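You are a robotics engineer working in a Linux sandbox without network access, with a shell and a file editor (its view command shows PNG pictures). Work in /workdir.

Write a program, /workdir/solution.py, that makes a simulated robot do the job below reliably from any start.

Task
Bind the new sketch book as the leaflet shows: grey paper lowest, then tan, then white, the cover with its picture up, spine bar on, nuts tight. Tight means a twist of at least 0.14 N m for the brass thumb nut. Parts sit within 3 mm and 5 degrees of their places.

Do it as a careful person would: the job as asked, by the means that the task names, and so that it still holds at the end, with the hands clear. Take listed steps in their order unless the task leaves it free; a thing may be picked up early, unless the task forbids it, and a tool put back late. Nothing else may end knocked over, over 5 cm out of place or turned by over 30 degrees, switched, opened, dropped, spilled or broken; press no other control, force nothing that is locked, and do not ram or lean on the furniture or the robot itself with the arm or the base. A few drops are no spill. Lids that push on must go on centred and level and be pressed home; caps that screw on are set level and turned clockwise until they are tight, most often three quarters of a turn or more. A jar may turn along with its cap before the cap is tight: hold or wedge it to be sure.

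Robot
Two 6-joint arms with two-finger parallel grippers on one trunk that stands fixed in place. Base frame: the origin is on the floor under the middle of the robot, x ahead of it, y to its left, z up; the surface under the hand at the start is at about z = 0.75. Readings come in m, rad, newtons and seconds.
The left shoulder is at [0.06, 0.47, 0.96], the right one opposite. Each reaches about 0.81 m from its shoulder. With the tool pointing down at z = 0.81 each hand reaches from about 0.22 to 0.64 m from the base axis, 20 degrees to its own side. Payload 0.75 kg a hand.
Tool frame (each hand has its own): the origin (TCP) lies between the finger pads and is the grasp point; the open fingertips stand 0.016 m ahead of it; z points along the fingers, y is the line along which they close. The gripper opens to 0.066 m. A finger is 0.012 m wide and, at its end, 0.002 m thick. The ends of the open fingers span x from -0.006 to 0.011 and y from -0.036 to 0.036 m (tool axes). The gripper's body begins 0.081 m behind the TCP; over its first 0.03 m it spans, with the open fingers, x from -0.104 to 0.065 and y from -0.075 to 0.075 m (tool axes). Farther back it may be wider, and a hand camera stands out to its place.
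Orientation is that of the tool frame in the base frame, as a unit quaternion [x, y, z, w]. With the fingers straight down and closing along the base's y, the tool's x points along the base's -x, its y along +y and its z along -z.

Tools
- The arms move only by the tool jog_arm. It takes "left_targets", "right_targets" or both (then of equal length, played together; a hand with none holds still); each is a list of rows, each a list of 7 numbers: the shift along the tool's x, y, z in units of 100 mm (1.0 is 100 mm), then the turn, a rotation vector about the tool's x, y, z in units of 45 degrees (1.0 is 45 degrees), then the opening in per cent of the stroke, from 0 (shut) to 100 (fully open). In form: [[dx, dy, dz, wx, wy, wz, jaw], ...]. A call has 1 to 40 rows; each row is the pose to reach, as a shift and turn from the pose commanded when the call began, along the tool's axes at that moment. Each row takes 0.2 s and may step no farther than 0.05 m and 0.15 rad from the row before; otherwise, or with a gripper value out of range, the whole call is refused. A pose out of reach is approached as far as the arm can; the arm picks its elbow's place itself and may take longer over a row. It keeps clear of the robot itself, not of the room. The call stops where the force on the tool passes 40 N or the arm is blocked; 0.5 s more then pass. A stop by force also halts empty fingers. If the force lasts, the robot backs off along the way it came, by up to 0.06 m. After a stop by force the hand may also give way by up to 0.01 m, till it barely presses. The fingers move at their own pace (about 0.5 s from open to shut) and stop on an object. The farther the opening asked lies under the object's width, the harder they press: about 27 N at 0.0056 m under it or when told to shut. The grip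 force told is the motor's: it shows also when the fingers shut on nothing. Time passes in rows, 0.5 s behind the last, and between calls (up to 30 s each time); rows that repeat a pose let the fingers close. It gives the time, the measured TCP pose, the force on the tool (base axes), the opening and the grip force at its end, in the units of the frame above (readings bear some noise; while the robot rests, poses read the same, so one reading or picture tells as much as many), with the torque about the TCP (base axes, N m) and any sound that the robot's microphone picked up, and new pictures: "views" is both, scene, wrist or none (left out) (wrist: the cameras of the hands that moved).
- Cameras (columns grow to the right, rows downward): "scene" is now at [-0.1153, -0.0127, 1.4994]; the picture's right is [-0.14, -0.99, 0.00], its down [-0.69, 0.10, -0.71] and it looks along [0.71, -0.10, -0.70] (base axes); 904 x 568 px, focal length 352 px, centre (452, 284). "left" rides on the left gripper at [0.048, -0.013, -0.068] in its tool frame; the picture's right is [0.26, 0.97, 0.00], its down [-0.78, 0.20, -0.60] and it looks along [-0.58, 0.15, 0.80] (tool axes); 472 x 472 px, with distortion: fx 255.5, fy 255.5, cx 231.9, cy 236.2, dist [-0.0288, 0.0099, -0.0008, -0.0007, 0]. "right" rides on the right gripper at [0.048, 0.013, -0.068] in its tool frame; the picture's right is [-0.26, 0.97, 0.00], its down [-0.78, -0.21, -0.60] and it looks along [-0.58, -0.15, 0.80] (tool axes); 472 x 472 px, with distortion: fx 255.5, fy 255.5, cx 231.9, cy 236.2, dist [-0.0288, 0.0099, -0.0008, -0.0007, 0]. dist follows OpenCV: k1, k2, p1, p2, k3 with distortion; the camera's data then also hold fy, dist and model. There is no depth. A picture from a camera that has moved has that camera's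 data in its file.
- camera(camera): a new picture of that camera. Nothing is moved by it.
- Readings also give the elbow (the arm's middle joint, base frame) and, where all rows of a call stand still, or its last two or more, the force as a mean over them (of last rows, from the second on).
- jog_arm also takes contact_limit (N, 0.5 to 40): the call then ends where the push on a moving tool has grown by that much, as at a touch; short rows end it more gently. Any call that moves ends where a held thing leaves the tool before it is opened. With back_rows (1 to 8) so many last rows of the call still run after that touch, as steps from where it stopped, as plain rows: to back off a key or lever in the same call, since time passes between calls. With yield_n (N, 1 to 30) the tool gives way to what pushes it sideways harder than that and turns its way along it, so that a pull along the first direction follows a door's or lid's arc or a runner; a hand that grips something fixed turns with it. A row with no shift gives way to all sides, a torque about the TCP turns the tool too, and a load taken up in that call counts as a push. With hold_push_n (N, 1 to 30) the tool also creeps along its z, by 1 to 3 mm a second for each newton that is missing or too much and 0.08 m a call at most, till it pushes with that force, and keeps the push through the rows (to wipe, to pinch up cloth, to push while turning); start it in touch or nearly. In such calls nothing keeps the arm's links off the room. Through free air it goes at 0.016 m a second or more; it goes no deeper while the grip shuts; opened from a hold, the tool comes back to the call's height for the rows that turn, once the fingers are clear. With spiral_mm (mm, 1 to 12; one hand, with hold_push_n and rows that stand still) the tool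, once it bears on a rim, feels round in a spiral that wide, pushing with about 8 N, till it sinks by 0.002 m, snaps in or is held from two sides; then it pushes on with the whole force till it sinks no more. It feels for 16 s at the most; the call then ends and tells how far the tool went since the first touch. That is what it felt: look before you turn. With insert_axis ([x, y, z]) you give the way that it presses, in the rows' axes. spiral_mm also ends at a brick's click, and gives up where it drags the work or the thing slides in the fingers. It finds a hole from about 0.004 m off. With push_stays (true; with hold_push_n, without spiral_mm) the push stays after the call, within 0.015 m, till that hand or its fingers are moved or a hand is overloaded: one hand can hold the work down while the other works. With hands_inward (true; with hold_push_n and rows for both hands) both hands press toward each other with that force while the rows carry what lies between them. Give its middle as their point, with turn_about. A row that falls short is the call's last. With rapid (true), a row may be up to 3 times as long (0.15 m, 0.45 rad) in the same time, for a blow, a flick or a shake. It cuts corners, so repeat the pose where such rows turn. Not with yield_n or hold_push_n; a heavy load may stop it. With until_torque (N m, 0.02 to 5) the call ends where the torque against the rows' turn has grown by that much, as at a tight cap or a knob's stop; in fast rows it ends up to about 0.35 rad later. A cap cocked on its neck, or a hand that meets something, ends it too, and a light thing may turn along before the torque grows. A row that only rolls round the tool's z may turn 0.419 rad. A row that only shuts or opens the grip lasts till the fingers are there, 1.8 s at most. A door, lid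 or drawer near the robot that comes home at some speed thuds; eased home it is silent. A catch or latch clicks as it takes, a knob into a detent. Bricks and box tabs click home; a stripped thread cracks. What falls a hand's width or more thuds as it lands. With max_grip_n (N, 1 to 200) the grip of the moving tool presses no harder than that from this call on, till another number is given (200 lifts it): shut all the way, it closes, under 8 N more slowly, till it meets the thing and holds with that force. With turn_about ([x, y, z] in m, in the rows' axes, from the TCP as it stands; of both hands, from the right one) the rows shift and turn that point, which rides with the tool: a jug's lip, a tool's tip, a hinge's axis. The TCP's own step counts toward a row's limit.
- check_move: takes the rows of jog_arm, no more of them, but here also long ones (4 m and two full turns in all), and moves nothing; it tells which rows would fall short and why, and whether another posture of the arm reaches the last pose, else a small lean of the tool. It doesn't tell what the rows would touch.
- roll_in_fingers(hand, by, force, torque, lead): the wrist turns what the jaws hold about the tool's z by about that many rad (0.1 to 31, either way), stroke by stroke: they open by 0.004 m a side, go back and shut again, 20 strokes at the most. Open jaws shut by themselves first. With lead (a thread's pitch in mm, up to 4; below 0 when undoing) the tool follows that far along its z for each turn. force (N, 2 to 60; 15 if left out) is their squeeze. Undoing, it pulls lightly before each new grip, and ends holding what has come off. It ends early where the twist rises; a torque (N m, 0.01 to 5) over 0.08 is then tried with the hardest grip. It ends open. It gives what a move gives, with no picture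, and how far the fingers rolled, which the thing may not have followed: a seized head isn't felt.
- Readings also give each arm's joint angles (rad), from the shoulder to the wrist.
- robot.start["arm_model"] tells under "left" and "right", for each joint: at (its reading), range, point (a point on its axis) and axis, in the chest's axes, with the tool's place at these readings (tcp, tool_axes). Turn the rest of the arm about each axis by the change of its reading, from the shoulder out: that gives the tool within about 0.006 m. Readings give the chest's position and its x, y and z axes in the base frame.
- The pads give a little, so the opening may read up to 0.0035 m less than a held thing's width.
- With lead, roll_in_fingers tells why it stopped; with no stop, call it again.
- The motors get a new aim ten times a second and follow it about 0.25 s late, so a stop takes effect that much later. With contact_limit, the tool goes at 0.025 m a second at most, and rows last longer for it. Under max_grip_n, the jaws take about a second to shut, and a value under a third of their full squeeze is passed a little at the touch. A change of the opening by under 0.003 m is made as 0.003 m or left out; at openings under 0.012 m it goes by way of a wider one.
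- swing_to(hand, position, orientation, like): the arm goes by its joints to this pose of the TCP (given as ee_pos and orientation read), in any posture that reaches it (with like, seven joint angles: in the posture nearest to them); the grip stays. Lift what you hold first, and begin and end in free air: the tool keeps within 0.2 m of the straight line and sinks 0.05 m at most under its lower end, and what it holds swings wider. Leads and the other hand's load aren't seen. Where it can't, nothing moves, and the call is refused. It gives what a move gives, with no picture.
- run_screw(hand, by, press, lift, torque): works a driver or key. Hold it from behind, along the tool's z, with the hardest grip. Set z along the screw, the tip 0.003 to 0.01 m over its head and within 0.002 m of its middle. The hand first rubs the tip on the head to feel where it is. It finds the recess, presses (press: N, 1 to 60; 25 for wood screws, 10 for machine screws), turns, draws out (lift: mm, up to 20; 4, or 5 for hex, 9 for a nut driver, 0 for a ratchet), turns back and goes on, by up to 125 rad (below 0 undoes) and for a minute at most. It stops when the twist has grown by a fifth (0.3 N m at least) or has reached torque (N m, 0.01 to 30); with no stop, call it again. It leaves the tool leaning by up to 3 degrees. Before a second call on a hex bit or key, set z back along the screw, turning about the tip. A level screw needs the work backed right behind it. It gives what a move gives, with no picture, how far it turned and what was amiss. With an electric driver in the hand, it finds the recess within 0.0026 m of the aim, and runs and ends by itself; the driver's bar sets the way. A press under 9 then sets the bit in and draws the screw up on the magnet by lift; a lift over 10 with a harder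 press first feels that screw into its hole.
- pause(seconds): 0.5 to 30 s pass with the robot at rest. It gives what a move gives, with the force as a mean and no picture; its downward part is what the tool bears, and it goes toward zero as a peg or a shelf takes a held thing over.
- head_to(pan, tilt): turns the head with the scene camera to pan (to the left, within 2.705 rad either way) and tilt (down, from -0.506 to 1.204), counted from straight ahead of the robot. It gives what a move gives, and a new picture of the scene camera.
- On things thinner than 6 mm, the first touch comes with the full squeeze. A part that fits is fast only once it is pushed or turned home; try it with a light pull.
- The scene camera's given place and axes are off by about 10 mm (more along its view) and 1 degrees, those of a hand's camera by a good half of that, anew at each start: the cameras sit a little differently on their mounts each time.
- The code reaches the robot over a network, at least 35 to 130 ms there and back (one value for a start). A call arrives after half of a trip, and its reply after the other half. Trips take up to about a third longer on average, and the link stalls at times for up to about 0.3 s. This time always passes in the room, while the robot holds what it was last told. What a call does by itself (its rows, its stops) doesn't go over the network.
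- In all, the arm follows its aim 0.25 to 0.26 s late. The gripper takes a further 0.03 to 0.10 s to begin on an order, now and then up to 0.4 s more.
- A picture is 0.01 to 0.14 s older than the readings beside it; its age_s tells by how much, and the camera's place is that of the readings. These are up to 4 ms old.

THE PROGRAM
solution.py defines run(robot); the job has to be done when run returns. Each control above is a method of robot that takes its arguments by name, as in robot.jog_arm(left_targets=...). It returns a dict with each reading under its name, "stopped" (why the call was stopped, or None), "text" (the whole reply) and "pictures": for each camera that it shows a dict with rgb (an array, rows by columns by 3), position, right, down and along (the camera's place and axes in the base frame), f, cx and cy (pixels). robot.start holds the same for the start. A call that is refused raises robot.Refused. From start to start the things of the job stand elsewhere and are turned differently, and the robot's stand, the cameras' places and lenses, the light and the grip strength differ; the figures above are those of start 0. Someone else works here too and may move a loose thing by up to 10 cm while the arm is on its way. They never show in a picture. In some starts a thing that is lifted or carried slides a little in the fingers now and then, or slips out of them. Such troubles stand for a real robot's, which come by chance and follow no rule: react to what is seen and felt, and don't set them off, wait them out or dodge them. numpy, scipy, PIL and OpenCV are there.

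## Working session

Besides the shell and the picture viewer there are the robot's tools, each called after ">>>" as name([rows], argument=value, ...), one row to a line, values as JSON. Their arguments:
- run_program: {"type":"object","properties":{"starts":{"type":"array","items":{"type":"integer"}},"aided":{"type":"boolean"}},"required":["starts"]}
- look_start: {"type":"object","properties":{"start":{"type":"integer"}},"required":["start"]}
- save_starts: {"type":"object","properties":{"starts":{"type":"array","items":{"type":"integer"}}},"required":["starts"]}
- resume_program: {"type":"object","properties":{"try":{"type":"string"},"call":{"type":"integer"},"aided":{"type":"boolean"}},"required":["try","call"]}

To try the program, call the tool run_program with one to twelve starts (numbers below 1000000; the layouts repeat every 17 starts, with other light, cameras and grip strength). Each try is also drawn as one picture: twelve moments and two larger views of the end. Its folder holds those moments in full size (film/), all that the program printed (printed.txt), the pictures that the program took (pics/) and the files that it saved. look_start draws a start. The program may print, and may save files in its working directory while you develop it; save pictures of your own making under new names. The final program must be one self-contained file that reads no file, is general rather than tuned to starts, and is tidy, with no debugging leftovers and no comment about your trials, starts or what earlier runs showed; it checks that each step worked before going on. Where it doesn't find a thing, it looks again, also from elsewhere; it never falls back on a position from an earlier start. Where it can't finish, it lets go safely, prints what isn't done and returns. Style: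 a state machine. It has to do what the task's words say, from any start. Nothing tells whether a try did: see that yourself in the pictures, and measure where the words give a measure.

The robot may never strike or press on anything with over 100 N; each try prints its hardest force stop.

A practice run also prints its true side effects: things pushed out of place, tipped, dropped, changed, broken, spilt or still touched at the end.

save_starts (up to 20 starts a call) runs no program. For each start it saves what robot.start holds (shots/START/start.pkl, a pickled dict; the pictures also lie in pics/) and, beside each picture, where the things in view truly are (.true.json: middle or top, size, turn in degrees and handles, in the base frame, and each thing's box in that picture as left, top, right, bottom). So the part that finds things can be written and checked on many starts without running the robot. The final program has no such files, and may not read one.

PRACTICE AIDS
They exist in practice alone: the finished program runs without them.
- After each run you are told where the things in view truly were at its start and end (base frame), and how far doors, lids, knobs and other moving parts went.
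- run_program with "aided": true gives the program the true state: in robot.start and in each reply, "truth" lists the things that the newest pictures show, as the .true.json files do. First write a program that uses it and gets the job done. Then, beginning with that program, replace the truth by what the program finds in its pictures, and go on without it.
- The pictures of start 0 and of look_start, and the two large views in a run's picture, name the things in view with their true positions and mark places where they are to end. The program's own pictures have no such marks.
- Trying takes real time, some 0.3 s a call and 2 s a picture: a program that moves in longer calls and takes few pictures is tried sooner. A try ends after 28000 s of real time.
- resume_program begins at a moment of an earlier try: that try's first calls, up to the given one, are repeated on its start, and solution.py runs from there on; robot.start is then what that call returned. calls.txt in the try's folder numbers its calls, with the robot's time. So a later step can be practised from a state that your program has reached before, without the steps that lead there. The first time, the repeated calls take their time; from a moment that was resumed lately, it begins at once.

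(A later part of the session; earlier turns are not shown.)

```bash
cd /workdir && cat > dev/sum.sh <<'E'
#!/bin/bash
for d in /workdir/runs/$1*; do echo "#### $d"; grep "==\|TROUBLE\|STOPPED\|SOUND\|twists\|spots\|rest \|not placed" $d/log.txt | sed 's/np.float64//g; s/stopped in row//' | awk '/== turn_nut/{n++; next} /== (carry|bring|release|thread|check_part|take_plate|recover|survey|study_rack|find_board)/{next} {if(n){printf "turn x%d | ",n;n=0}; printf "%s | ", substr($0,1,130)} END{print ""}' | sed 's/ [0-9]*s\] */] /g; s/== //g'; done
E
chmod +x dev/sum.sh; dev/sum.sh 035_start9; dev/sum.sh 035_start2; dev/sum.sh 035_start16
```

```text
#### /workdir/runs/035_start9
[133] find_bar | [136] take_bar | [163] find_nuts | [167] spots [[-0.089, 0.102, 0.007], [0.095, 0.303, 0.007], [0.1, 0.075, 0.007]] | [167] study_nut | [170] TROUBLE a nut isn't where it was seen | [172] check_posts | [175] find_nuts | [180] spots [[-0.089, 0.102, 0.007], [0.095, 0.303, 0.007], [0.1, 0.075, 0.007]] | [180] study_nut | [187] rest {0: (0.8), 40: (0.68), 85: (0.48), 180: (0.41)} [ 94.1 303.2   6.4] [ 0. -0.  1.] tri [ 94.8 302.7   7.7] | [187] take_nut | [200] seat_nut | turn x2 | [229] STOPPED jog_arm  19 (left hand): the held thing left the tool; the commanded pose is now the measured one | turn x5 | [277] tighten_nut | [312] twists [0.0, 0.1, 0.12, 0.08, 0.14, 0.21, 0.13, 0.15, 0.22, 0.22, 0.22, 0.22, 0.18, 0.21, 0.22, 0.24, 0.21, 0.22, 0. | [314] check_posts | [318] find_nuts | [325] spots [[-0.089, 0.102, 0.007], [0.112, 0.074, 0.007]] | [325] study_nut | [332] rest {0: (0.86), 40: (0.68), 85: (0.51), 180: (0.44)} [104.6  75.7   6.1] [0. 0. 1.] tri [105.5  74.6   7.3] | [332] take_nut | [332] draw_nut | [339] find_nuts | [346] spots [[-0.089, 0.102, 0.007], [0.112, 0.073, 0.007]]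 | [346] study_nut | [349] not placed | [353] rest {0: (0.77), 40: (0.52), 85: (0.51), 180: (0.3)} [104.3  74.4   6.2] [-0.  0.  1.] tri [104.9  73.3   6.8] | [353] take_nut | [353] draw_nut | [361] find_nuts | [368] spots [[-0.089, 0.102, 0.007], [0.112, 0.072, 0.007]] | [368] study_nut | [371] not placed | [375] rest {0: (0.75), 40: (0.56), 85: (0.47), 180: (0.34)} [105.6  72.3   6.2] [0. 0. 1.] tri [104.9  74.    8.9] | [375] take_nut | [375] draw_nut | [379] not placed | [382] find_nuts | [389] spots [[-0.089, 0.102, 0.007], [0.112, 0.074, 0.007]] | [389] study_nut | [396] rest {0: (0.84), 40: (0.63), 85: (0.51), 180: (0.39)} [104.7  75.6   6.1] [-0.  0.  1.] tri [105.4  74.8   7.5] | [396] take_nut | [396] draw_nut | [400] not placed | [403] find_nuts | [410] spots [[-0.089, 0.102, 0.007], [0.113, 0.072, 0.007]] | [410] study_nut | [417] rest {0: (0.8), 40: (0.49), 85: (0.53), 180: (0.28)} [105.8  74.1   5.9] [ 0. -0.  1.] tri [106.6  73.1   7. ] | [417] take_nut | [417] draw_nut | [425] find_nuts | [432] spots [[-0.089, 0.102, 0.007], [0.113, 0.071, 0.007]] | [432] study_nut | [439] rest {0: (0.83), 40: (0.5), 85: (0.5), 180: (0.27)} [106.3  72.5   6. ] [-0. -0.  1.] tri [107.5  70.7   6.2] | [439] take_nut | [439] draw_nut | [443] not placed | [447] find_nuts | [454] spots [[-0.089, 0.102, 0.007], [0.113, 0.07, 0.007]] | [454] study_nut | [457] not placed | [461] rest {0: (0.7), 40: (0.5), 85: (0.49), 180: (0.29)} [106.3  71.5   6.5] [-0. -0.  1.] tri [107.6  68.7   5.6] | [461] take_nut | [461] draw_nut | [469] find_nuts | [476] spots [[-0.089, 0.102, 0.007], [0.113, 0.069, 0.007]] | [476] study_nut | [479] not placed | [483] rest {0: (0.66), 40: (0.58), 85: (0.44), 180: (0.32)} [107.8  67.8   6.3] [-0. -0.  1.] tri [106.9  70.2   8. ] | [483] take_nut | [483] draw_nut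 | [487] not placed | [490] find_nuts | [497] spots [[-0.089, 0.102, 0.007], [0.114, 0.067, 0.007]] | [497] study_nut | [504] rest {0: (0.87), 40: (0.75), 85: (0.57), 180: (0.5)} [108.5  68.4   5.8] [0. 0. 1.] tri [108.8  67.2   7. ] | [504] take_nut | [504] draw_nut | [508] not placed | [512] find_nuts | [519] spots [[-0.089, 0.102, 0.007], [0.114, 0.067, 0.007]] | [519] study_nut | [526] rest {0: (0.83), 40: (0.62), 85: (0.55), 180: (0.38)} [109.2  68.    6.1] [0. 0. 1.] tri [109.3  67.7   8.2] | [526] take_nut | [526] draw_nut | [530] not placed | [534] find_nuts | [541] spots [[-0.089, 0.102, 0.007], [0.115, 0.066, 0.007]] | [541] study_nut | [548] rest {0: (0.88), 40: (0.73), 85: (0.57), 180: (0.47)} [110.6  67.1   6. ] [-0.  0.  1.] tri [110.7  66.6   7.9] | [548] take_nut | [548] draw_nut | [552] not placed | [557] find_nuts | [564] spots [[-0.089, 0.102, 0.007], [0.114, 0.066, 0.007]] | [564] study_nut | [571] rest {0: (0.88), 40: (0.69), 85: (0.56), 180: (0.44)} [110.6  66.4   6.2] [-0. -0.  1.] tri [110.8  65.8   8. ] | [571] take_nut | [571] draw_nut | [575] not placed | [578] find_nuts | [585] spots [[-0.089, 0.102, 0.007], [0.115, 0.07, 0.007]] | [585] study_nut | [588] not placed | [592] rest {0: (0.67), 40: (0.61), 85: (0.46), 180: (0.34)} [110.4  70.3   6. ] [ 0. -0.  1.] tri [110.1  71.4   7.2] | [592] take_nut | [592] draw_nut | [600] find_nuts | [607] spots [[-0.09, 0.102, 0.007], [0.114, 0.07, 0.007]] | [607] study_nut | [610] not placed | [614] rest {0: (0.62), 40: (0.54), 85: (0.47), 180: (0.26)} [111.5  67.    6.4] [ 0. -0.  1.] tri [110.4  69.9   8.5] | [614] take_nut | [614] draw_nut | [621] find_nuts | [628] spots [[-0.089, 0.102, 0.007], [0.114, 0.074, 0.007]] | [628] study_nut | [635] rest {0: (0.87), 40: (0.68), 85: (0.55), 180: (0.42)} [108.8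  75.1   6. ] [-0. -0.  1.] tri [109.3  74.3   7.4] | [635] take_nut | [635] draw_nut | [639] not placed | [642] find_nuts | [649] spots [[-0.089, 0.102, 0.007], [0.113, 0.074, 0.007]] | [649] study_nut | [656] rest {0: (0.88), 40: (0.66), 85: (0.52), 180: (0.4)} [108.6  75.2   6.2] [-0. -0.  1.] tri [109.3  74.2   7.4] | [656] take_nut | [656] draw_nut | [663] find_nuts | [670] spots [[-0.089, 0.102, 0.007], [0.114, 0.073, 0.007]] | [670] study_nut | [673] not placed | [677] not placed | [677] rest {0: (0.79), 40: (0.5), 85: (0.5), 180: (0.31)} [108.   72.    5.8] [0. 0. 1.] tri [107.5  73.    8. ] | [677] take_nut | [677] draw_nut | [685] find_nuts | [692] spots [[-0.089, 0.102, 0.007], [0.112, 0.079, 0.007]] | [692] study_nut | [699] rest {0: (0.87), 40: (0.68), 85: (0.63), 180: (0.43)} [107.2  78.8   6. ] [0. 0. 1.] tri [108.4  77.    6.4] | [699] take_nut | [699] draw_nut | [708] find_nuts | [715] spots [[-0.089, 0.102, 0.007], [0.113, 0.078, 0.007]] | [715] study_nut | [722] rest {0: (0.83), 40: (0.61), 85: (0.5), 180: (0.44)} [108.4  78.    5.7] [0. 0. 1.] tri [108.6  78.    7.9] | [722] take_nut | [722] draw_nut | [732] find_nuts | [739] spots [[-0.089, 0.102, 0.007], [0.113, 0.078, 0.007]] | [739] study_nut | [746] rest {0: (0.88), 40: (0.7), 85: (0.59), 180: (0.44)} [108.7  78.1   5.9] [0. 0. 1.] tri [109.   77.6   7.6] | [746] take_nut | [746] draw_nut | [754] find_nuts | [761] spots [[-0.089, 0.102, 0.007], [0.114, 0.077, 0.007]] | [761] study_nut | [768] rest {0: (0.8), 40: (0.66), 85: (0.52), 180: (0.43)} [109.4  77.4   5.7] [-0.  0.  1.] tri [109.3  77.5   8.1] | [768] take_nut | [768] draw_nut | [777] find_nuts | [784] spots [[-0.089, 0.102, 0.007], [0.114, 0.076, 0.007]] | [784] study_nut | [791] rest {0: (0.88), 40: (0.71), 85: (0.54), 180: (0.46)} [110.2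  76.6   5.9] [0. 0. 1.] tri [110.4  76.    7.5] | [791] take_nut | [791] draw_nut | [801] find_nuts | [808] spots [[-0.089, 0.102, 0.007], [0.115, 0.075, 0.007]] | [808] study_nut | [815] rest {0: (0.87), 40: (0.73), 85: (0.56), 180: (0.44)} [110.6  75.5   6.1] [-0.  0.  1.] tri [111.1  75.    7.6] | [815] take_nut | [815] draw_nut | [823] find_nuts | [830] spots [[-0.089, 0.102, 0.007], [0.115, 0.074, 0.007]] | [830] study_nut | [837] rest {0: (0.86), 40: (0.71), 85: (0.53), 180: (0.48)} [110.7  75.2   5.7] [-0.  0.  1.] tri [110.6  75.2   7.9] | [837] take_nut | [837] draw_nut | [846] find_nuts | [853] spots [[-0.089, 0.102, 0.007], [0.115, 0.074, 0.007]] | [853] study_nut | [856] not placed | [860] rest {0: (0.77), 40: (0.55), 85: (0.48), 180: (0.34)} [112.3  72.9   5.9] [ 0. -0.  1.] tri [111.7  74.5   8.6] | [860] take_nut | [860] draw_nut | [868] find_nuts | [875] spots [[-0.089, 0.102, 0.007], [0.115, 0.073, 0.007]] | [875] study_nut | [878] not placed | [882] rest {0: (0.81), 40: (0.6), 85: (0.51), 180: (0.41)} [111.1  73.    5.9] [-0. -0.  1.] tri [110.3  74.3   8.2] | [882] take_nut | [882] draw_nut | [890] find_nuts | [897] spots [[-0.089, 0.102, 0.007], [0.115, 0.073, 0.007]] | [897] study_nut | [900] not placed | [904] rest {0: (0.78), 40: (0.55), 85: (0.51), 180: (0.32)} [111.2  72.4   5.9] [-0.  0.  1.] tri [110.2  74.    8.9] | [904] take_nut | [904] draw_nut | [912] find_nuts | [919] spots [[-0.089, 0.102, 0.007], [0.115, 0.072, 0.007]] | [919] study_nut | [922] not placed | [926] rest {0: (0.8), 40: (0.6), 85: (0.53), 180: (0.39)} [112.3  70.7   6. ] [ 0. -0.  1.] tri [110.9  73.3   9.5] | [926] take_nut | [926] draw_nut | [935] find_nuts | [942] spots [[-0.089, 0.102, 0.007], [0.115, 0.072, 0.007]] | [942] study_nut | [945] not placed | [949] rest {0: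 (0.79), 40: (0.57), 85: (0.51), 180: (0.38)} [112.3  70.2   6. ] [0. 0. 1.] tri [110.8  72.7   9.6] | [949] take_nut | [949] draw_nut | [957] find_nuts | [964] spots [[-0.089, 0.102, 0.007], [0.116, 0.071, 0.007]] | [964] study_nut | [967] not placed | [971] rest {0: (0.81), 40: (0.63), 85: (0.51), 180: (0.38)} [112.8  70.7   6. ] [-0. -0.  1.] tri [112.2  72.1   8.2] | [971] take_nut | [971] draw_nut | [978] find_nuts | [985] spots [[-0.089, 0.102, 0.007], [0.116, 0.07, 0.007]] | [985] study_nut | [988] not placed | [992] rest {0: (0.65), 40: (0.62), 85: (0.53), 180: (0.3)} [114.4  66.1   6.3] [0. 0. 1.] tri [111.3  71.1   9.5] | [992] take_nut | [992] draw_nut | [996] not placed | [999] find_nuts | [1006] spots [[-0.089, 0.102, 0.007], [0.115, 0.086, 0.007]] | [1006] study_nut | [1013] rest {0: (0.86), 40: (0.75), 85: (0.63), 180: (0.48)} [114.   85.8   6.3] [0. 0. 1.] tri [114.4  85.    8. ] | [1013] take_nut | [1019] not placed | [1025] seat_nut | turn x7 | [1089] tighten_nut | [1112] twists [0.0, 0.21, 0.16, 0.22, 0.21, 0.2, 0.18, 0.22, 0.21, 0.14, 0.16, 0.11, 0.12, 0.09, 0.06, 0.19, 0.23, 0.25] | [1114] check_posts | [1118] find_nuts | [1123] spots [[-0.089, 0.102, 0.007]] | [1123] study_nut | [1130] rest {0: (0.89), 40: (0.68), 85: (0.51), 180: (0.48)} [-90.2 103.    6.1] [-0. -0.  1.] tri [-90.  102.7   8.7] | [1130] take_nut | [1140] not placed | [1143] seat_nut | turn x7 | [1213] tighten_nut | [1243] twists [0.0, 0.04, 0.05, 0.08, 0.1, 0.09, 0.08, 0.1, 0.15, 0.18, 0.15, 0.17, 0.21, 0.18, 0.17, 0.2, 0.18, 0.2, 0.1 | [1245] check_posts | [1249] find_nuts | [1266] spots [] | [1266] TROUBLE no loose nut is found | [1268] check_posts | turn x1 | [1280] STOPPED jog_arm  18 (left hand): the held thing left the tool; the commanded pose is now the measured one | [1282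] tighten_nut | [1295] twists [0.0, 0.1, 0.11, 0.11, 0.26] | [1297] check_posts | [1304] tighten_nut | [1338] twists [0.0, 0.22, 0.22, 0.24, 0.23, 0.22, 0.23, 0.22, 0.21, 0.21, 0.21, 0.15, 0.19, 0.11, 0.04, 0.01, 0.13, 0.24, | [1340] check_posts | [1347] tighten_nut | [1356] twists [0.0, 0.14, 0.16, 0.25, 0.29] | [1358] check_posts | [1365] tighten_nut | [1374] twists [0.0, 0.08, 0.07, 0.19, 0.27] | [1376] check_posts | [1380] finish | 
#### /workdir/runs/035_start2
[129] find_bar | [132] take_bar | [157] find_nuts | [159] spots [[-0.117, 0.147, 0.007], [0.033, 0.345, -0.005], [0.141, 0.222, 0.007]] | [159] study_nut | [166] rest {0: (0.91), 40: (0.66), 85: (0.45), 180: (0.5)} [-117.2  146.8    6.3] [-0.  0.  1.] tri [-116.9  146.6    8.6] | [166] take_nut | [178] seat_nut | turn x4 | [224] STOPPED jog_arm  17 (left hand): the held thing left the tool; the commanded pose is now the measured one | turn x4 | [260] tighten_nut | [274] twists [0.0, 0.05, 0.11, 0.16, 0.17, 0.19, 0.2, 0.24, 0.26] | [276] check_posts | turn x1 | [289] STOPPED jog_arm  16 (left hand): the held thing left the tool; the commanded pose is now the measured one | turn x1 | [300] STOPPED jog_arm  17 (left hand): the held thing left the tool; the commanded pose is now the measured one | [302] tighten_nut | [326] twists [0.0, 0.22, 0.09, 0.16, 0.14, 0.11, 0.11, 0.09, 0.12, 0.14, 0.1, 0.04, 0.17, 0.15, 0.19, 0.19, 0.2, 0.28] | [328] check_posts | [332] find_nuts | [335] spots [[0.033, 0.345, -0.005], [0.141, 0.222, 0.007]] | [335] study_nut | [342] TROUBLE a nut isn't where it was seen | [344] check_posts | [348] find_nuts | [353] spots [[0.115, 0.359, -0.005], [0.14, 0.222, 0.007]] | [353] study_nut | [360] rest {0: (0.79), 40: (0.49), 85: (0.52), 180: (0.33)} [139.8 222.    6.4] [0. 0. 1.] tri [139.7 222.1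   8.7] | [360] take_nut | [366] not placed | [369] not placed | [372] seat_nut | turn x7 | [444] tighten_nut | [458] twists [0.0, 0.02, 0.14, 0.21, 0.21, 0.25, 0.25, 0.29] | [460] check_posts | [464] find_nuts | [469] spots [[0.115, 0.359, -0.005]] | [469] study_nut | [476] rest {0: (0.89), 40: (0.62), 85: (0.49), 180: (0.88)} [116.7 359.4  -6.7] [0. 0. 1.] tri [118.  359.9  -6.4] | [476] take_nut | [482] not placed | [485] not placed | [488] seat_nut | turn x1 | [504] STOPPED jog_arm  19 (left hand): the held thing left the tool; the commanded pose is now the measured one | turn x1 | [508] TROUBLE the nut isn't seen on its post | [510] check_posts | [513] find_nuts | [520] spots [[-0.029, 0.073, 0.057]] | [520] study_nut | [527] rest {0: (0.35), 40: (0.47), 85: (0.62), 180: (0.4)} [-25.   77.8  62.8] [-0.12 -0.99  0.09] tri [-27.4  80.   71. ] | [527] take_nut | [527] draw_nut | [533] find_nuts | [539] spots [[-0.036, 0.089, 0.059]] | [539] study_nut | [542] TROUBLE a nut isn't where it was seen | [544] check_posts | [547] find_nuts | [556] spots [[-0.037, 0.089, 0.059]] | [556] study_nut | [559] TROUBLE a nut isn't where it was seen | [561] check_posts | [564] find_nuts | [571] spots [[-0.037, 0.089, 0.059]] | [571] study_nut | [577] rest {0: (0.55), 40: (0.54), 85: (0.45), 180: (0.25)} [-36.2  89.9  59.4] [ 0. -0.  1.] tri [-37.   88.9  59.5] | [577] take_nut | [592] seat_nut | turn x7 | [658] tighten_nut | [683] twists [0.0, 0.04, 0.07, 0.06, 0.01, 0.02, 0.03, 0.06, 0.08, 0.03, 0.05, 0.06, 0.05, 0.05, 0.07, 0.04, 0.05, 0.01, 0 | [685] check_posts | [689] find_nuts | [706] spots [] | [706] TROUBLE no loose nut is found | [708] check_posts | turn x1 | [721] STOPPED jog_arm  17 (left hand): the held thing left the tool; the commanded pose is now the measured one | turn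 x1 | [729] STOPPED jog_arm  13 (left hand): the held thing left the tool; the commanded pose is now the measured one | [731] tighten_nut | [744] twists [0.0, 0.17, 0.2, 0.23, 0.2, 0.23, 0.27] | [746] check_posts | [753] tighten_nut | [764] twists [0.0, 0.05, 0.11, 0.22, 0.23, 0.27] | [766] check_posts | [773] tighten_nut | [785] twists [0.0, 0.11, 0.07, 0.08, 0.18, 0.27] | [787] check_posts | [794] tighten_nut | [803] twists [0.0, 0.12, 0.11, 0.2, 0.26] | [805] check_posts | [809] finish | 
#### /workdir/runs/035_start16
[119] find_bar | [122] take_bar | [147] find_nuts | [149] spots [[-0.103, 0.264, 0.007], [-0.039, 0.258, 0.007], [0.12, 0.101, 0.007]] | [149] study_nut | [156] rest {0: (0.87), 40: (0.63), 85: (0.46), 180: (0.49)} [-103.2  265.5    6.3] [0. 0. 1.] tri [-102.7  264.9    6.6] | [156] take_nut | [168] seat_nut | turn x7 | [238] tighten_nut | [251] twists [0.0, 0.07, 0.15, 0.18, 0.22, 0.22, 0.2, 0.28] | [253] check_posts | [257] find_nuts | [260] spots [[-0.039, 0.258, 0.007], [0.12, 0.101, 0.007]] | [260] study_nut | [267] rest {0: (0.85), 40: (0.66), 85: (0.5), 180: (0.47)} [-38.8 258.3   6.3] [ 0. -0.  1.] tri [-38.6 258.1   8.4] | [267] take_nut | [279] seat_nut | turn x7 | [344] tighten_nut | [367] twists [0.0, 0.05, 0.03, 0.01, 0.02, 0.04, 0.04, 0.12, 0.06, 0.04, 0.12, 0.15, 0.18, 0.23, 0.23, 0.19, 0.24, 0.28] | [369] check_posts | [373] find_nuts | [376] spots [[0.12, 0.101, 0.007]] | [376] study_nut | [383] rest {0: (0.91), 40: (0.69), 85: (0.56), 180: (0.52)} [119.  101.1   6.3] [-0.  0.  1.] tri [119.6 100.8   7.5] | [383] take_nut | [394] not placed | [397] seat_nut | turn x7 | [464] tighten_nut | [474] twists [0.0, 0.21, 0.16, 0.22, 0.27] | [476] check_posts | [483] tighten_nut | [497] twists [0.0, 0.15, 0.12, 0.11, 0.1, 0.14, 0.24, 0.19, 0.21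, 0.28] | [499] check_posts | [506] tighten_nut | [521] twists [0.0, 0.17, 0.15, 0.15, 0.15, 0.12, 0.07, 0.15, 0.23, 0.2, 0.26] | [523] check_posts | [530] tighten_nut | [539] twists [0.0, 0.19, 0.25, 0.24, 0.28] | [541] check_posts | [545] finish | 
```

```bash
cd /workdir && cat src/f_search.py; cat dev/yaw.py dev/strokes.py; python dev/strokes.py 035_start2 | head -60
```

```text
# ------------------------------------------------------------------ searching

def brassiness(rgb):
    """About 0.25 for brass and under 0.1 for wood, whatever the brightness."""
    return (rgb[..., 1] - rgb[..., 2]) / (rgb.sum(-1) + 15)


def matt_colours(view, pixels):
    """Red, green and blue at a grid of pixels, with the lamp's white reflections on brass painted over."""
    rgb = view.rgb.astype(np.float32)
    brass = brassiness(rgb) > 0.15
    _, labels, boxes, _ = cv2.connectedComponentsWithStats(((rgb[..., 0] > 235) & (rgb[..., 1] > 215)).astype(np.uint8))
    for k in np.flatnonzero((boxes[:, 4] > 20) & (boxes[:, 4] < 6000)):
        glare = labels == k
        if brass[cv2.dilate(glare.astype(np.uint8), np.ones((7, 7))) > glare].mean() > 0.15:
            rgb[glare] = BRASS
    return cv2.remap(cv2.GaussianBlur(rgb, (0, 0), 1), pixels.astype(np.float32), None, cv2.INTER_LINEAR)


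class Plan:
    """The work area as a picture shows it, redrawn from above at some height over whatever lies there."""
    CELL = 0.003
    PLACES = np.stack(np.meshgrid(np.arange(-0.21, 0.30, CELL), np.arange(-0.15, 0.52, CELL), indexing="ij"), -1)

    def __init__(self, view, scenery, height):
        z = np.maximum(ground([solid for solid in scenery if solid is not LEAFLET], self.PLACES), TABLE_Z)
        self.points = np.dstack([self.PLACES, z.reshape(self.PLACES.shape[:2]) + height])
        seen = apply(inv(view.pose), self.points)
        pixels = view.project(seen)
        self.shown = view.shows(pixels) & (seen[..., 2] > 0.02)
        depth, behind, _ = cast(placed(inv(view.pose), scenery), seen[self.shown], Z)
        rgb = matt_colours(view, pixels)
        wood = rgb[self.shown][(behind == WOOD).all(1)]
        self.shown[self.shown] = depth > 1
        self.rgb = rgb * (WOOD / np.median(wood, 0) if len(wood) > 100 else 1)

    def tint(self, weights, low, high):
        """From 0 to 1 as a mix of red, green and blue grows from low to high, whatever the brightness."""
        return np.clip((self.rgb @ weights / (self.rgb.sum(2) + 15) - low) / (high - low), 0, 1) * self.shown

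    def match(self, likeness, length, width, degrees=0):
        """How well a patch of this size, with nothing alike around it, fits at each cell."""
        reach = np.arange(-30, 31) * self.CELL
        local = np.stack(np.meshgrid(reach, reach, indexing="ij"), -1) @ turned(Z, degrees)[:2, :2]
        beyond = (np.abs(local) - [length / 2, width / 2]).max(2)
        inside, around = beyond < 0, (beyond > 0.006) & (beyond < 0.015)
        return cv2.filter2D(likeness, -1, inside / inside.sum() - around / around.sum(), borderType=cv2.BORDER_CONSTANT)


def spot_nuts(view, scenery):
    """Where a picture shows brass things of a nut's size."""
    plan = Plan(view, scenery, 0.007)
    brass = plan.tint([0, 1, -1], 0.11, 0.19)
    count, labels = cv2.connectedComponents((plan.match(brass, 0.016, 0.016) > 0.55).astype(np.uint8))
    spots = [plan.points[labels == k].mean(0) for k in range(1, count)]
    return [np.average(plan.points, (0, 1), (brass * (norm(plan.PLACES - p[:2], axis=2) < 0.018))[..., None].repeat(3, 2))
            for p in spots]


def spot_bar(view, scenery):
    """The bar's pose as a picture shows it, or None."""
    plan = Plan(view, scenery, 0.008)
    on_jig = np.abs(plan.points[..., 2] - 0.0375) < 0.0125
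    walnut = plan.tint([1, -1, 0], 0.055, 0.09) * (plan.rgb.sum(2) < 0.8 * sum(WOOD)) * ~on_jig
    ways = range(-90, 90, 6)
    scores = np.array([plan.match(walnut, *BAR.size[:2], degrees) for degrees in ways])
    way, *cell = np.unravel_index(scores.argmax(), scores.shape)
    if scores.max() < 0.4:
        return None
    guess = shifted(*plan.PLACES[tuple(cell)]) @ turned(Z, ways[way])
    under = ground(scenery, apply(guess, np.outer(np.linspace(-0.06, 0.06, 25), X))[:, :2]).max()
    fit = find(view, [BAR.solid], scenery, shifted(z=under) @ guess, spread([0.008, 0.005, 0.002], [1, 2, 3]), 2000)
    return fit.place if fit.share > 0.5 else None


def find_nut(view, scenery, guess, doubt=0.002, degrees=0, samples=0):
    """Fits a nut that may have shifted and turned on what it lies on."""
    sigma = adjoint(pose(R=guess[:3, :3].T)) @ spread([doubt, doubt, 0.0007], [0, 0, degrees])
    return find(view, NUT, scenery, guess, sigma, samples, 3)


def shows_hole(view, T):
    """Whether the underside of a nut at T is dark in its middle."""
    a = np.arange(0, 2 * math.pi, 0.5)
    middle, ring = (view.colours(view.project(apply(inv(view.pose) @ T, np.c_[r * np.cos(a), r * np.sin(a), 0 * a - 0.006])))
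                    for r in (0.001, 0.005))
    return np.median(middle[:, 0]) < 0.72 * np.percentile(ring[:, 0], 30)


def resting_nut(sights, scenery):
    """A nut's pose from two sights of it, each a picture and a spot; None where they disagree."""
    eyes = np.array([view.pose[:3, 3] for view, _ in sights])
    rays = unit(np.array([spot for _, spot in sights]) - eyes)
    nearest = eyes + np.linalg.lstsq((rays * [[1], [-1]]).T, eyes[1] - eyes[0], rcond=None)[0][:, None] * rays
    middle = nearest.mean(0)
    floors = ground(scenery, middle[:2] + 0.004 * np.array([[0, 0], [1, 0], [-1, 0], [0, 1], [0, -1]]))
    floor = floors[np.abs(middle[2] - 0.008 - floors).argmin()]
    if norm(nearest[0] - nearest[1]) > 0.005 or abs(middle[2] - 0.008 - floor) > 0.012:
        return None
    options = []
    for tilt, height in NUT_RESTS.items():
        starts = eyes + rays * (floor + height - eyes[:, 2:]) / rays[:, 2:]
        for way in range(0, 360, 30) if tilt % 180 else [0]:
            fits = [find_nut(view, scenery, shifted(*p) @ turned(Z, way) @ turned(Y, tilt), 0.002, 10 * bool(tilt % 180))
                    for (view, _), p in zip(sights, starts)]
            merit = np.mean([fit.merit for fit in fits]) + 0.03 * (tilt == 0)
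            if tilt == 180:
                merit += 0.3 * np.mean([shows_hole(view, fit.place) for (view, _), fit in zip(sights, fits)]) - 0.1
            options.append((merit, pose(np.mean([fit.place[:3, 3] for fit in fits], 0),
                                        upright(sum(fit.place[:3, :3] for fit in fits)))))
    merit, T = max(options, key=lambda option: option[0])
    say('rest', {t: round(max(m for m, U in options if abs(lean(U) - t) < 3), 2) for t in NUT_RESTS}, (T[:3, 3] * 1000).round(1), T[:3, 2].round(2), 'tri', (middle * 1000).round(1))
    return T if merit > 0.45 else None


def read_rack(view, scenery):
    """Which plate stands in which slot, by the colours of their near edges: name -> pose. None if that isn't plain."""
    colours = []
    for y in SLOTS_Y:
        fit, part = max(((find(view, [part.solid], scenery, part.in_rack(y), RACK_PLAY, 300), part) for part in PLATES),
                        key=lambda pair: pair[0].merit)
        edge = np.linspace([-part.size[0] / 2, -0.16, part.size[2] / 2], [-part.size[0] / 2, -0.04, part.size[2] / 2], 30)
        pixels = view.project(apply(inv(view.pose) @ fit.place, edge))
        if fit.share < 0.3 or view.shows(pixels).sum() < 5:
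            return None
        colours.append(np.median(view.colours(pixels)[view.shows(pixels)], 0))
        say('slot', part.name, round(fit.share, 2), colours[-1].round(), view.shows(pixels).sum())
    brightness, _, yellow = np.array(colours).T
    tan = np.argmax(yellow / (brightness + 30))
    cover, grey, white = (slot for slot in np.argsort(brightness) if slot != tan)
    if brightness[white] < 1.15 * brightness[grey] or brightness[grey] < 1.3 * brightness[cover]:
        return None
    return {part.name: part.in_rack(SLOTS_Y[slot]) for part, slot in zip(PLATES, (grey, tan, white, cover))}


def shows_picture(view, cover):
    """Whether the cover at a pose has its light picture on the side that is seen."""
    grid = np.stack(np.meshgrid(np.linspace(-0.025, 0.025, 7), np.linspace(-0.004, 0.004, 3), [0.003]), -1).reshape(-1, 3)
    picture, margin = (np.median(view.colours(view.project(apply(inv(view.pose) @ cover @ shifted(y=y), grid)))[:, 0])
                       for y in (-0.06, -0.025))
    say('picture', picture, margin)
    return picture > 1.5 * margin


def nut_on_post(view, scenery, guess, doubt):
    """The pose of an upright nut near a guess; None if none shows there."""
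    fit = find(view, NUT, scenery, guess, spread([doubt, doubt, 0.002], 0), 600, 3)
    a = np.arange(0, 2 * math.pi, 0.3)
    top = apply(inv(view.pose) @ fit.place, np.c_[0.007 * np.cos(a), 0.007 * np.sin(a), 0 * a + 0.006])
    brass = np.median(brassiness(matt_colours(view, view.project(top[None]))))
    say('  post', tw(inv(guess) @ fit.place), round(fit.share, 2), round(brass, 3))
    return fit.place if fit.share > 0.3 and brass > 0.12 else None


import re,sys,glob
d=sorted(glob.glob('/workdir/runs/%s*'%sys.argv[1]))[0]; lo,hi=int(sys.argv[2]),int(sys.argv[3])
post=None; last=None; tot=0; pend=None; shut=''
for l in open(d+'/log.txt'):
    m=re.match(r'\[(\d+) ',l)
    if not m: continue
    n=int(m.group(1))
    if '== seat_nut' in l: last=None; tot=0; pend=None; known=None
    if 'truth' in l:
        nuts=[(eval(c),float(y)) for c,y in re.findall(r'bras(\[.*?\]) y(\S+)',l)]; nuts=[x for x in nuts if x[0][2]>0.815]
        b=re.search(r'back(\[.*?\]) y(\S+)',l); cur=(nuts,b)
    m=re.search(r'nut on post \[(.*?)\] (\S+)',l)
    if m and cur[1]:
        x=float(m.group(1).split()[0])/1000; c=eval(cur[1].group(1))
        nut=min(cur[0],key=lambda t:abs(t[0][0]-c[0]-x))
        if last is not None:
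            dy=(last-nut[1])%360
            if pend is None and dy>300: dy-=360
            if pend is not None and pend<1 and dy>200: dy-=360
            tot+=dy
            if lo<=n<=hi: print('     -> nut turned %.0f total %.0f z %.3f  seen %s %s book %s'%(dy,tot,nut[0][2],m.group(1),m.group(2),c))
        last=nut[1]; pend=None
    m=re.search(r'turned (\S+) firm',l)
    if m: pend=float(m.group(1))
    if lo<=n<=hi and ('shut tip' in l or 'turned' in l or 'TROUBLE' in l or 'seat_nut' in l or 'on posts' in l): print(re.sub(r' +',' ',l.strip())[:150])
import re,sys,glob
for d in sorted(glob.glob('/workdir/runs/%s*'%sys.argv[1])):
    print(d); out=[]; low=None; state=''
    for l in open(d+'/log.txt'):
        if '== seat_nut' in l:
            if out: print('  ',' '.join(out)); out=[]
        if 'TROUBLE' in l and out: out.append('!')
        if 'STOPPED' in l and 'left the tool' in l: out.append('LEFT')
        m=re.search(r'shut tip \[(.*?)\] lean (\S+) j6 (\S+) w (\S+) (\S+)',l)
        if m: low=m
        m=re.search(r'turned (\S+) firm (\d) height (\S+) tip \[(.*?)\] lean (\S+) .* Tz (\S+)',l)
        if m:
            hard=float(low.group(3))>-1.5
            if not out: out.append('lean %s:'%m.group(5))
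            out.append('%s%s%s(h%s z%.0f-%.0f T%s)'%('H' if hard else '',m.group(1),'*' if m.group(2)=='1' else '',m.group(3),float(low.group(1).split()[2]),float(m.group(4).split()[2]),m.group(6).replace('0.','.')))
    if out: print('  ',' '.join(out))
/workdir/runs/035_start2
   lean 16.2: 5.40(h63.5 z62-61 T-.02) 5.39(h62.8 z62-63 T.05) 5.39(h62.0 z57-59 T.07) LEFT 4.53(h61.3 z61-66 T.01) 5.38(h60.6 z58-58 T.05) 5.39(h59.8 z57-58 T.05) 5.39(h59.0 z56-57 T.03) 5.38(h59.0 z58-62 T.08) H0.53*(h59.0 z61-61 T.26) LEFT 4.24(h59.4 z57-59 T-.01) LEFT 4.60(h59.0 z58-57 T-.01) H1.20*(h59.0 z59-57 T.28) !
   lean 6.0: 5.39(h63.5 z62-60 T.06) 5.39(h62.8 z59-61 T.03) 5.39(h62.0 z62-61 T.03) 5.39(h61.2 z58-53 T.02) 5.39(h60.4 z57-56 T.02) 5.38(h59.7 z59-62 T.05) 5.39(h59.0 z62-58 T.10) H0.41*(h59.0 z60-60 T.29)
   LEFT 5.28(h63.5 z62-63 T-.05) ! ! !
   lean 0.6: 5.39(h63.5 z62-63 T.01) 5.39(h62.8 z62-60 T.05) 5.39(h62.0 z59-58 T.04) 5.39(h61.2 z58-56 T.05) 5.39(h60.4 z60-62 T.05) 5.39(h59.7 z58-57 T-.00) 5.39(h59.0 z58-58 T.08) H1.81(h59.0 z57-57 T.02) ! LEFT 4.65(h59.2 z57-56 T-.00) LEFT 3.38(h59.0 z55-54 T.02) H0.31*(h59.0 z58-57 T.27) H0.38*(h59.0 z60-61 T.27) H0.43*(h59.0 z61-60 T.27) H0.30*(h59.0 z56-56 T.26)
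```

```bash
cd /workdir && python dev/yaw.py 035_start2 170 330; grep -v '^    fit' runs/035_start2/log.txt | awk -F'[][ ]' '$2>=469 && $2<=513' | sed 's/back\[[^]]*\] y[^ ]* t0//; s/spin\[[^]]*\] y[^ ]* t[0-9]*//' | cut -c1-200
```

```text
[178 237s] == seat_nut
[199 254s] shut tip [ 1.2 -2.3 62. ] lean 16.4 j6 -2.69 w 19.7 11.3 F [8.8, -6.3, 5.7] Tz 0.02
[200 258s] turned 5.40 firm 0 height 63.5 tip [ 0.4 -1.8 61.2] lean 16.2 j6 2.71 w 19.4 10.7 F [8.4, -7.4, 3.1] Tz -0.02
     -> nut turned 301 total 301 z 0.826  seen 46.1 81.7 63.5 0 book [0.525, 0.006, 0.804]
[207 268s] shut tip [ 0.3 -1.4 61.7] lean 15.2 j6 -2.69 w 19.4 12.7 F [8.4, -4.6, 5.6] Tz -0.03
[208 272s] turned 5.39 firm 0 height 62.8 tip [-0.1 -3.2 62.6] lean 15.1 j6 2.70 w 19.4 12.5 F [-6.8, 3.1, -0.3] Tz 0.05
     -> nut turned 309 total 610 z 0.826  seen 47.7 81.4 62.8 0 book [0.526, 0.006, 0.804]
[215 282s] shut tip [ 1.5 -0.5 56.9] lean 15.9 j6 -2.69 w 19.7 12.6 F [10.9, -8.0, 6.5] Tz 0.07
[216 287s] turned 5.39 firm 0 height 62.0 tip [ 0.7 -3.6 58.6] lean 16.0 j6 2.69 w 19.4 10.9 F [-6.3, 4.1, -0.6] Tz 0.07
     -> nut turned 320 total 930 z 0.825  seen 46.1 81.7 62.  0 book [0.525, 0.007, 0.804]
[223 296s] shut tip [-0. -1.3 60.6] lean 15.3 j6 -2.69 w 19.4 13.0 F [-6.3, 5.1, -2.2] Tz 0.04
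[224 301s] turned 4.53 firm 0 height 61.3 tip [-1.7 -4.1 66.2] lean 15.2 j6 1.84 w 16.3 2.4 F [-7.1, 4.6, 0.8] Tz 0.01
     -> nut turned 260 total 1190 z 0.824  seen 47.7 80.  61.3 0 book [0.526, 0.005, 0.804]
[231 310s] shut tip [ 1. -0.3 58. ] lean 16.0 j6 -2.68 w 20.1 12.4 F [-4.3, 1.9, 2.0] Tz 0.01
[232 314s] turned 5.38 firm 0 height 60.6 tip [ 0.4 -1.7 58.3] lean 16.0 j6 2.70 w 19.4 13.3 F [2.8, -3.6, 2.9] Tz 0.05
     -> nut turned 321 total 1511 z 0.824  seen 46.7 81.5 60.6 0 book [0.526, 0.006, 0.804]
[239 324s] shut tip [ 0.1 -0.1 56.9] lean 14.6 j6 -2.69 w 19.7 12.9 F [-4.7, 3.3, 0.2] Tz -0.02
[240 328s] turned 5.39 firm 0 height 59.8 tip [-0.2 -3.6 58. ] lean 15.2 j6 2.69 w 19.4 11.7 F [0.4, -0.1, 0.6] Tz 0.05
     -> nut turned 318 total 1829 z 0.823  seen 46.2 81.5 59.8 0 book [0.526, 0.006, 0.804]
[247 337s] shut tip [ 0.9 -1.7 55.9] lean 15.3 j6 -2.70 w 19.4 12.8 F [9.1, -5.5, 8.9] Tz 0.01
[248 342s] turned 5.39 firm 0 height 59.0 tip [ 0.6 -3.4 57.2] lean 15.3 j6 2.69 w 19.4 12.5 F [4.3, -2.6, 7.6] Tz 0.03
     -> nut turned 312 total 2141 z 0.822  seen 46.2 81.5 59.  0 book [0.526, 0.006, 0.804]
[257 353s] shut tip [-0.3 -1.5 58.3] lean 15.2 j6 -2.68 w 19.7 12.8 F [-11.9, 9.5, -2.1] Tz 0.05
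[258 357s] turned 5.38 firm 0 height 59.0 tip [ 0.2 -3.3 62.2] lean 15.4 j6 2.71 w 20.1 13.7 F [1.3, 0.2, 3.4] Tz 0.08
     -> nut turned 299 total 2440 z 0.821  seen 48.  80.8 59.  0 book [0.526, 0.006, 0.804]
[266 367s] shut tip [ 1.8 -2. 60.6] lean 15.9 j6 -0.87 w 19.7 32.5 F [-11.6, 8.5, 0.0] Tz -0.01
[274 373s] turned 0.53 firm 1 height 59.0 tip [ 2.6 -3.2 60.9] lean 16.0 j6 -0.38 w 19.0 30.7 F [3.6, -4.8, -0.1] Tz 0.26
[280 382s] on posts {0.047: np.float64(0.060025102802153785)} {0.047: 0} {0.047: 1}
     -> nut turned 17 total 2457 z 0.821  seen 46.3 81.5 60.  0 book [0.525, 0.007, 0.804]
[288 395s] shut tip [ 1.1 -2.4 56.7] lean 15.0 j6 -2.71 w 19.7 12.9 F [5.4, -2.9, 5.2] Tz -0.01
[289 399s] turned 4.24 firm 0 height 59.4 tip [ 5.7 2.3 59. ] lean 15.2 j6 1.53 w 15.6 0.1 F [1.6, -1.1, 0.2] Tz -0.01
     -> nut turned 120 total 2577 z 0.821  seen 47.9 73.7 59.4 0 book [0.526, -0.001, 0.804]
[299 410s] shut tip [-0.4 -5.5 58.1] lean 17.4 j6 -2.70 w 20.1 16.0 F [-6.4, 3.6, 0.4] Tz -0.00
[300 414s] turned 4.60 firm 0 height 59.0 tip [ 8.6 5.6 56.6] lean 17.5 j6 1.90 w 15.3 0.1 F [-0.7, 0.3, -1.3] Tz -0.01
     -> nut turned 23 total 2600 z 0.821  seen 46.6 74.1 59.  0 book [0.525, -0.001, 0.804]
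[309 427s] shut tip [ 3.3 -1.8 58.9] lean 17.1 j6 -0.90 w 20.1 32.3 F [9.4, -8.3, 6.4] Tz -0.00
[326 440s] turned 1.20 firm 1 height 59.0 tip [ 3. 0.7 56.6] lean 16.5 j6 0.30 w 19.0 29.3 F [3.0, -3.8, 7.3] Tz 0.28
[469 668s] spots [[0.115, 0.359, -0.005]]
[469 668s] == study_nut
[476 682s] rest {0: np.float64(0.89), 40: np.float64(0.62), 85: np.float64(0.49), 180: np.float64(0.88)} [116.7 359.4  -6.7] [0. 0. 1.] tri [118.  359.9  -6.4]
[476 682s] == take_nut
[480 689s] nut [1.3 -0.7 -0.4 | -0.0 0.0 -0.0] 0.67 hand [-0.0 0.7 -31.0 | 0.0 0.2 0.2]
[482 691s]    not placed
[482 691s] nut [0.8 -0.3 -0.3 | 0.0 0.0 0.0] 0.64 hand [2.4 1.5 -5.3 | -0.2 0.5 0.3]
[484 693s] width 0.0197
[485 693s]      truth   bras[0.644, 0.365, 0.756] y83.0 t180 bras[0.525, 0.088, 0.821] y12.0 t0 bras[0.572, 0.088, 0.821] y20.0 t0
[485 693s]    not placed
[485 693s] in hand [-1.2 0.4 -0.0 | -0.0 -0.2 0.1] [ 4.4 -0.4 14. ] 0.58 pitch 4
[485 693s] == carry_nut
[488 702s] == seat_nut
[489 702s]      truth   bras[0.477, 0.09, 0.849] y-17.0 t179 bras[0.525, 0.088, 0.821] y12.0 t0 bras[0.572, 0.088, 0.821] y20.0 t0
[489 702s]    slid [-0.1 -0.1 -0.1 | 0.0 0.0 -0.0] 0.74
[489 702s] posts [-0.5 0.0 0.0 | -0.0 -0.0 -0.1] 1.0
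[491 703s]      truth   bras[0.479, 0.088, 0.834] y-17.0 t179 bras[0.525, 0.088, 0.821] y12.0 t0 bras[0.572, 0.088, 0.821] y20.0 t0
[491 703s]    slid [-0.2 0.3 0.1 | -0.0 0.0 -0.0] 0.77
[491 703s] nut-post [-0.7  1.6  7.8] aim 8.0 [-7.4, 5.9, 0.7]
[493 704s]      truth   bras[0.479, 0.088, 0.834] y-17.0 t179 bras[0.525, 0.088, 0.821] y12.0 t0 bras[0.572, 0.088, 0.821] y20.0 t0
[493 704s]    slid [0.4 -0.2 0.1 | 0.0 -0.0 -0.0] 0.94
[493 704s] nut-post [-0.2  1.2  6.5] aim 8.0 [-7.6, 7.1, 0.7]
[495 706s]      truth   bras[0.48, 0.087, 0.828] y-18.0 t176 bras[0.525, 0.088, 0.821] y12.0 t0 bras[0.572, 0.088, 0.821] y20.0 t0
[495 706s]    slid [-0.2 0.5 -0.6 | 0.0 -0.0 0.0] 0.58
[495 706s] nut-post [1.  0.3 1.2] aim -2.0 [-0.1, 0.6, 11.7]
[497 709s] == turn_nut
[500 712s]      truth   bras[0.484, 0.087, 0.826] y-26.0 t131 bras[0.525, 0.088, 0.821] y12.0 t0 bras[0.572, 0.088, 0.821] y20.0 t0
[500 712s] book [-0.5 3.0 0.0 | -0.0 -0.0 -0.1] 0.35
[500 712s]   post [4.2 -3.7 -2.3 | -0.0 -0.0 -0.0] 0.43 0.244
[500 712s] nut on post [-42.7  79.4  64.3] 0
[501 713s]    low tip [ 3.8 -3.9 59.3] lean 0.0 j6 -2.68 w 30.3 0.1 F [-10.0, 8.1, 0.4] Tz 0.01
[503 716s]    shut tip [ 6.  -4.7 61.7] lean 0.5 j6 -2.68 w 18.7 8.4 F [-6.9, 5.8, -0.6] Tz 0.00
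[504 720s]    STOPPED jog_arm stopped in row 19 (left hand): the held thing left the tool; the commanded pose is now the measured one
[504 720s]    turned 5.28 firm 0 height 63.5 tip [ 4.9 -5.7 63.4] lean 0.3 j6 2.60 w 16.3 0.0 F [-7.0, 5.8, -2.1] Tz -0.05
[506 722s] == turn_nut
[508 726s]      truth   bras[0.495, 0.083, 0.825] y178.0 t90 bras[0.525, 0.088, 0.821] y12.0 t0 bras[0.572, 0.088, 0.821] y20.0 t0
[508 726s] book [-0.5 3.0 0.0 | -0.0 -0.0 -0.1] 0.3
[508 726s]   post [4.7 0.9 -2.3 | 0.0 -0.0 -0.0] 0.19 0.064
[508 726s] TROUBLE the nut isn't seen on its post
[508 726s] == recover
[510 729s] == check_posts
[513 738s]      truth   bras[0.495, 0.083, 0.825] y178.0 t90 bras[0.525, 0.088, 0.821] y12.0 t0 bras[0.572, 0.088, 0.821] y20.0 t0
[513 738s] book [-1.6 1.8 0.0 | -0.0 -0.0 -1.0] 0.39
[513 738s]   post [-0.4 0.6 -9.4 | -0.0 0.0 0.0] 0.17 0.051
[513 738s]   post [-0.2 -0.1 -1.9 | -0.0 0.0 0.0] 0.72 0.21
[513 738s]   post [-0.1 0.2 -2.3 | -0.0 0.0 0.0] 0.69 0.189
[513 738s] on posts {0.0: 0.059, 0.047: 0.059} {0.047: np.int64(1), 0.0: np.int64(1)} {0.047: 2, 0.0: 1}
[513 738s] == find_nuts
```

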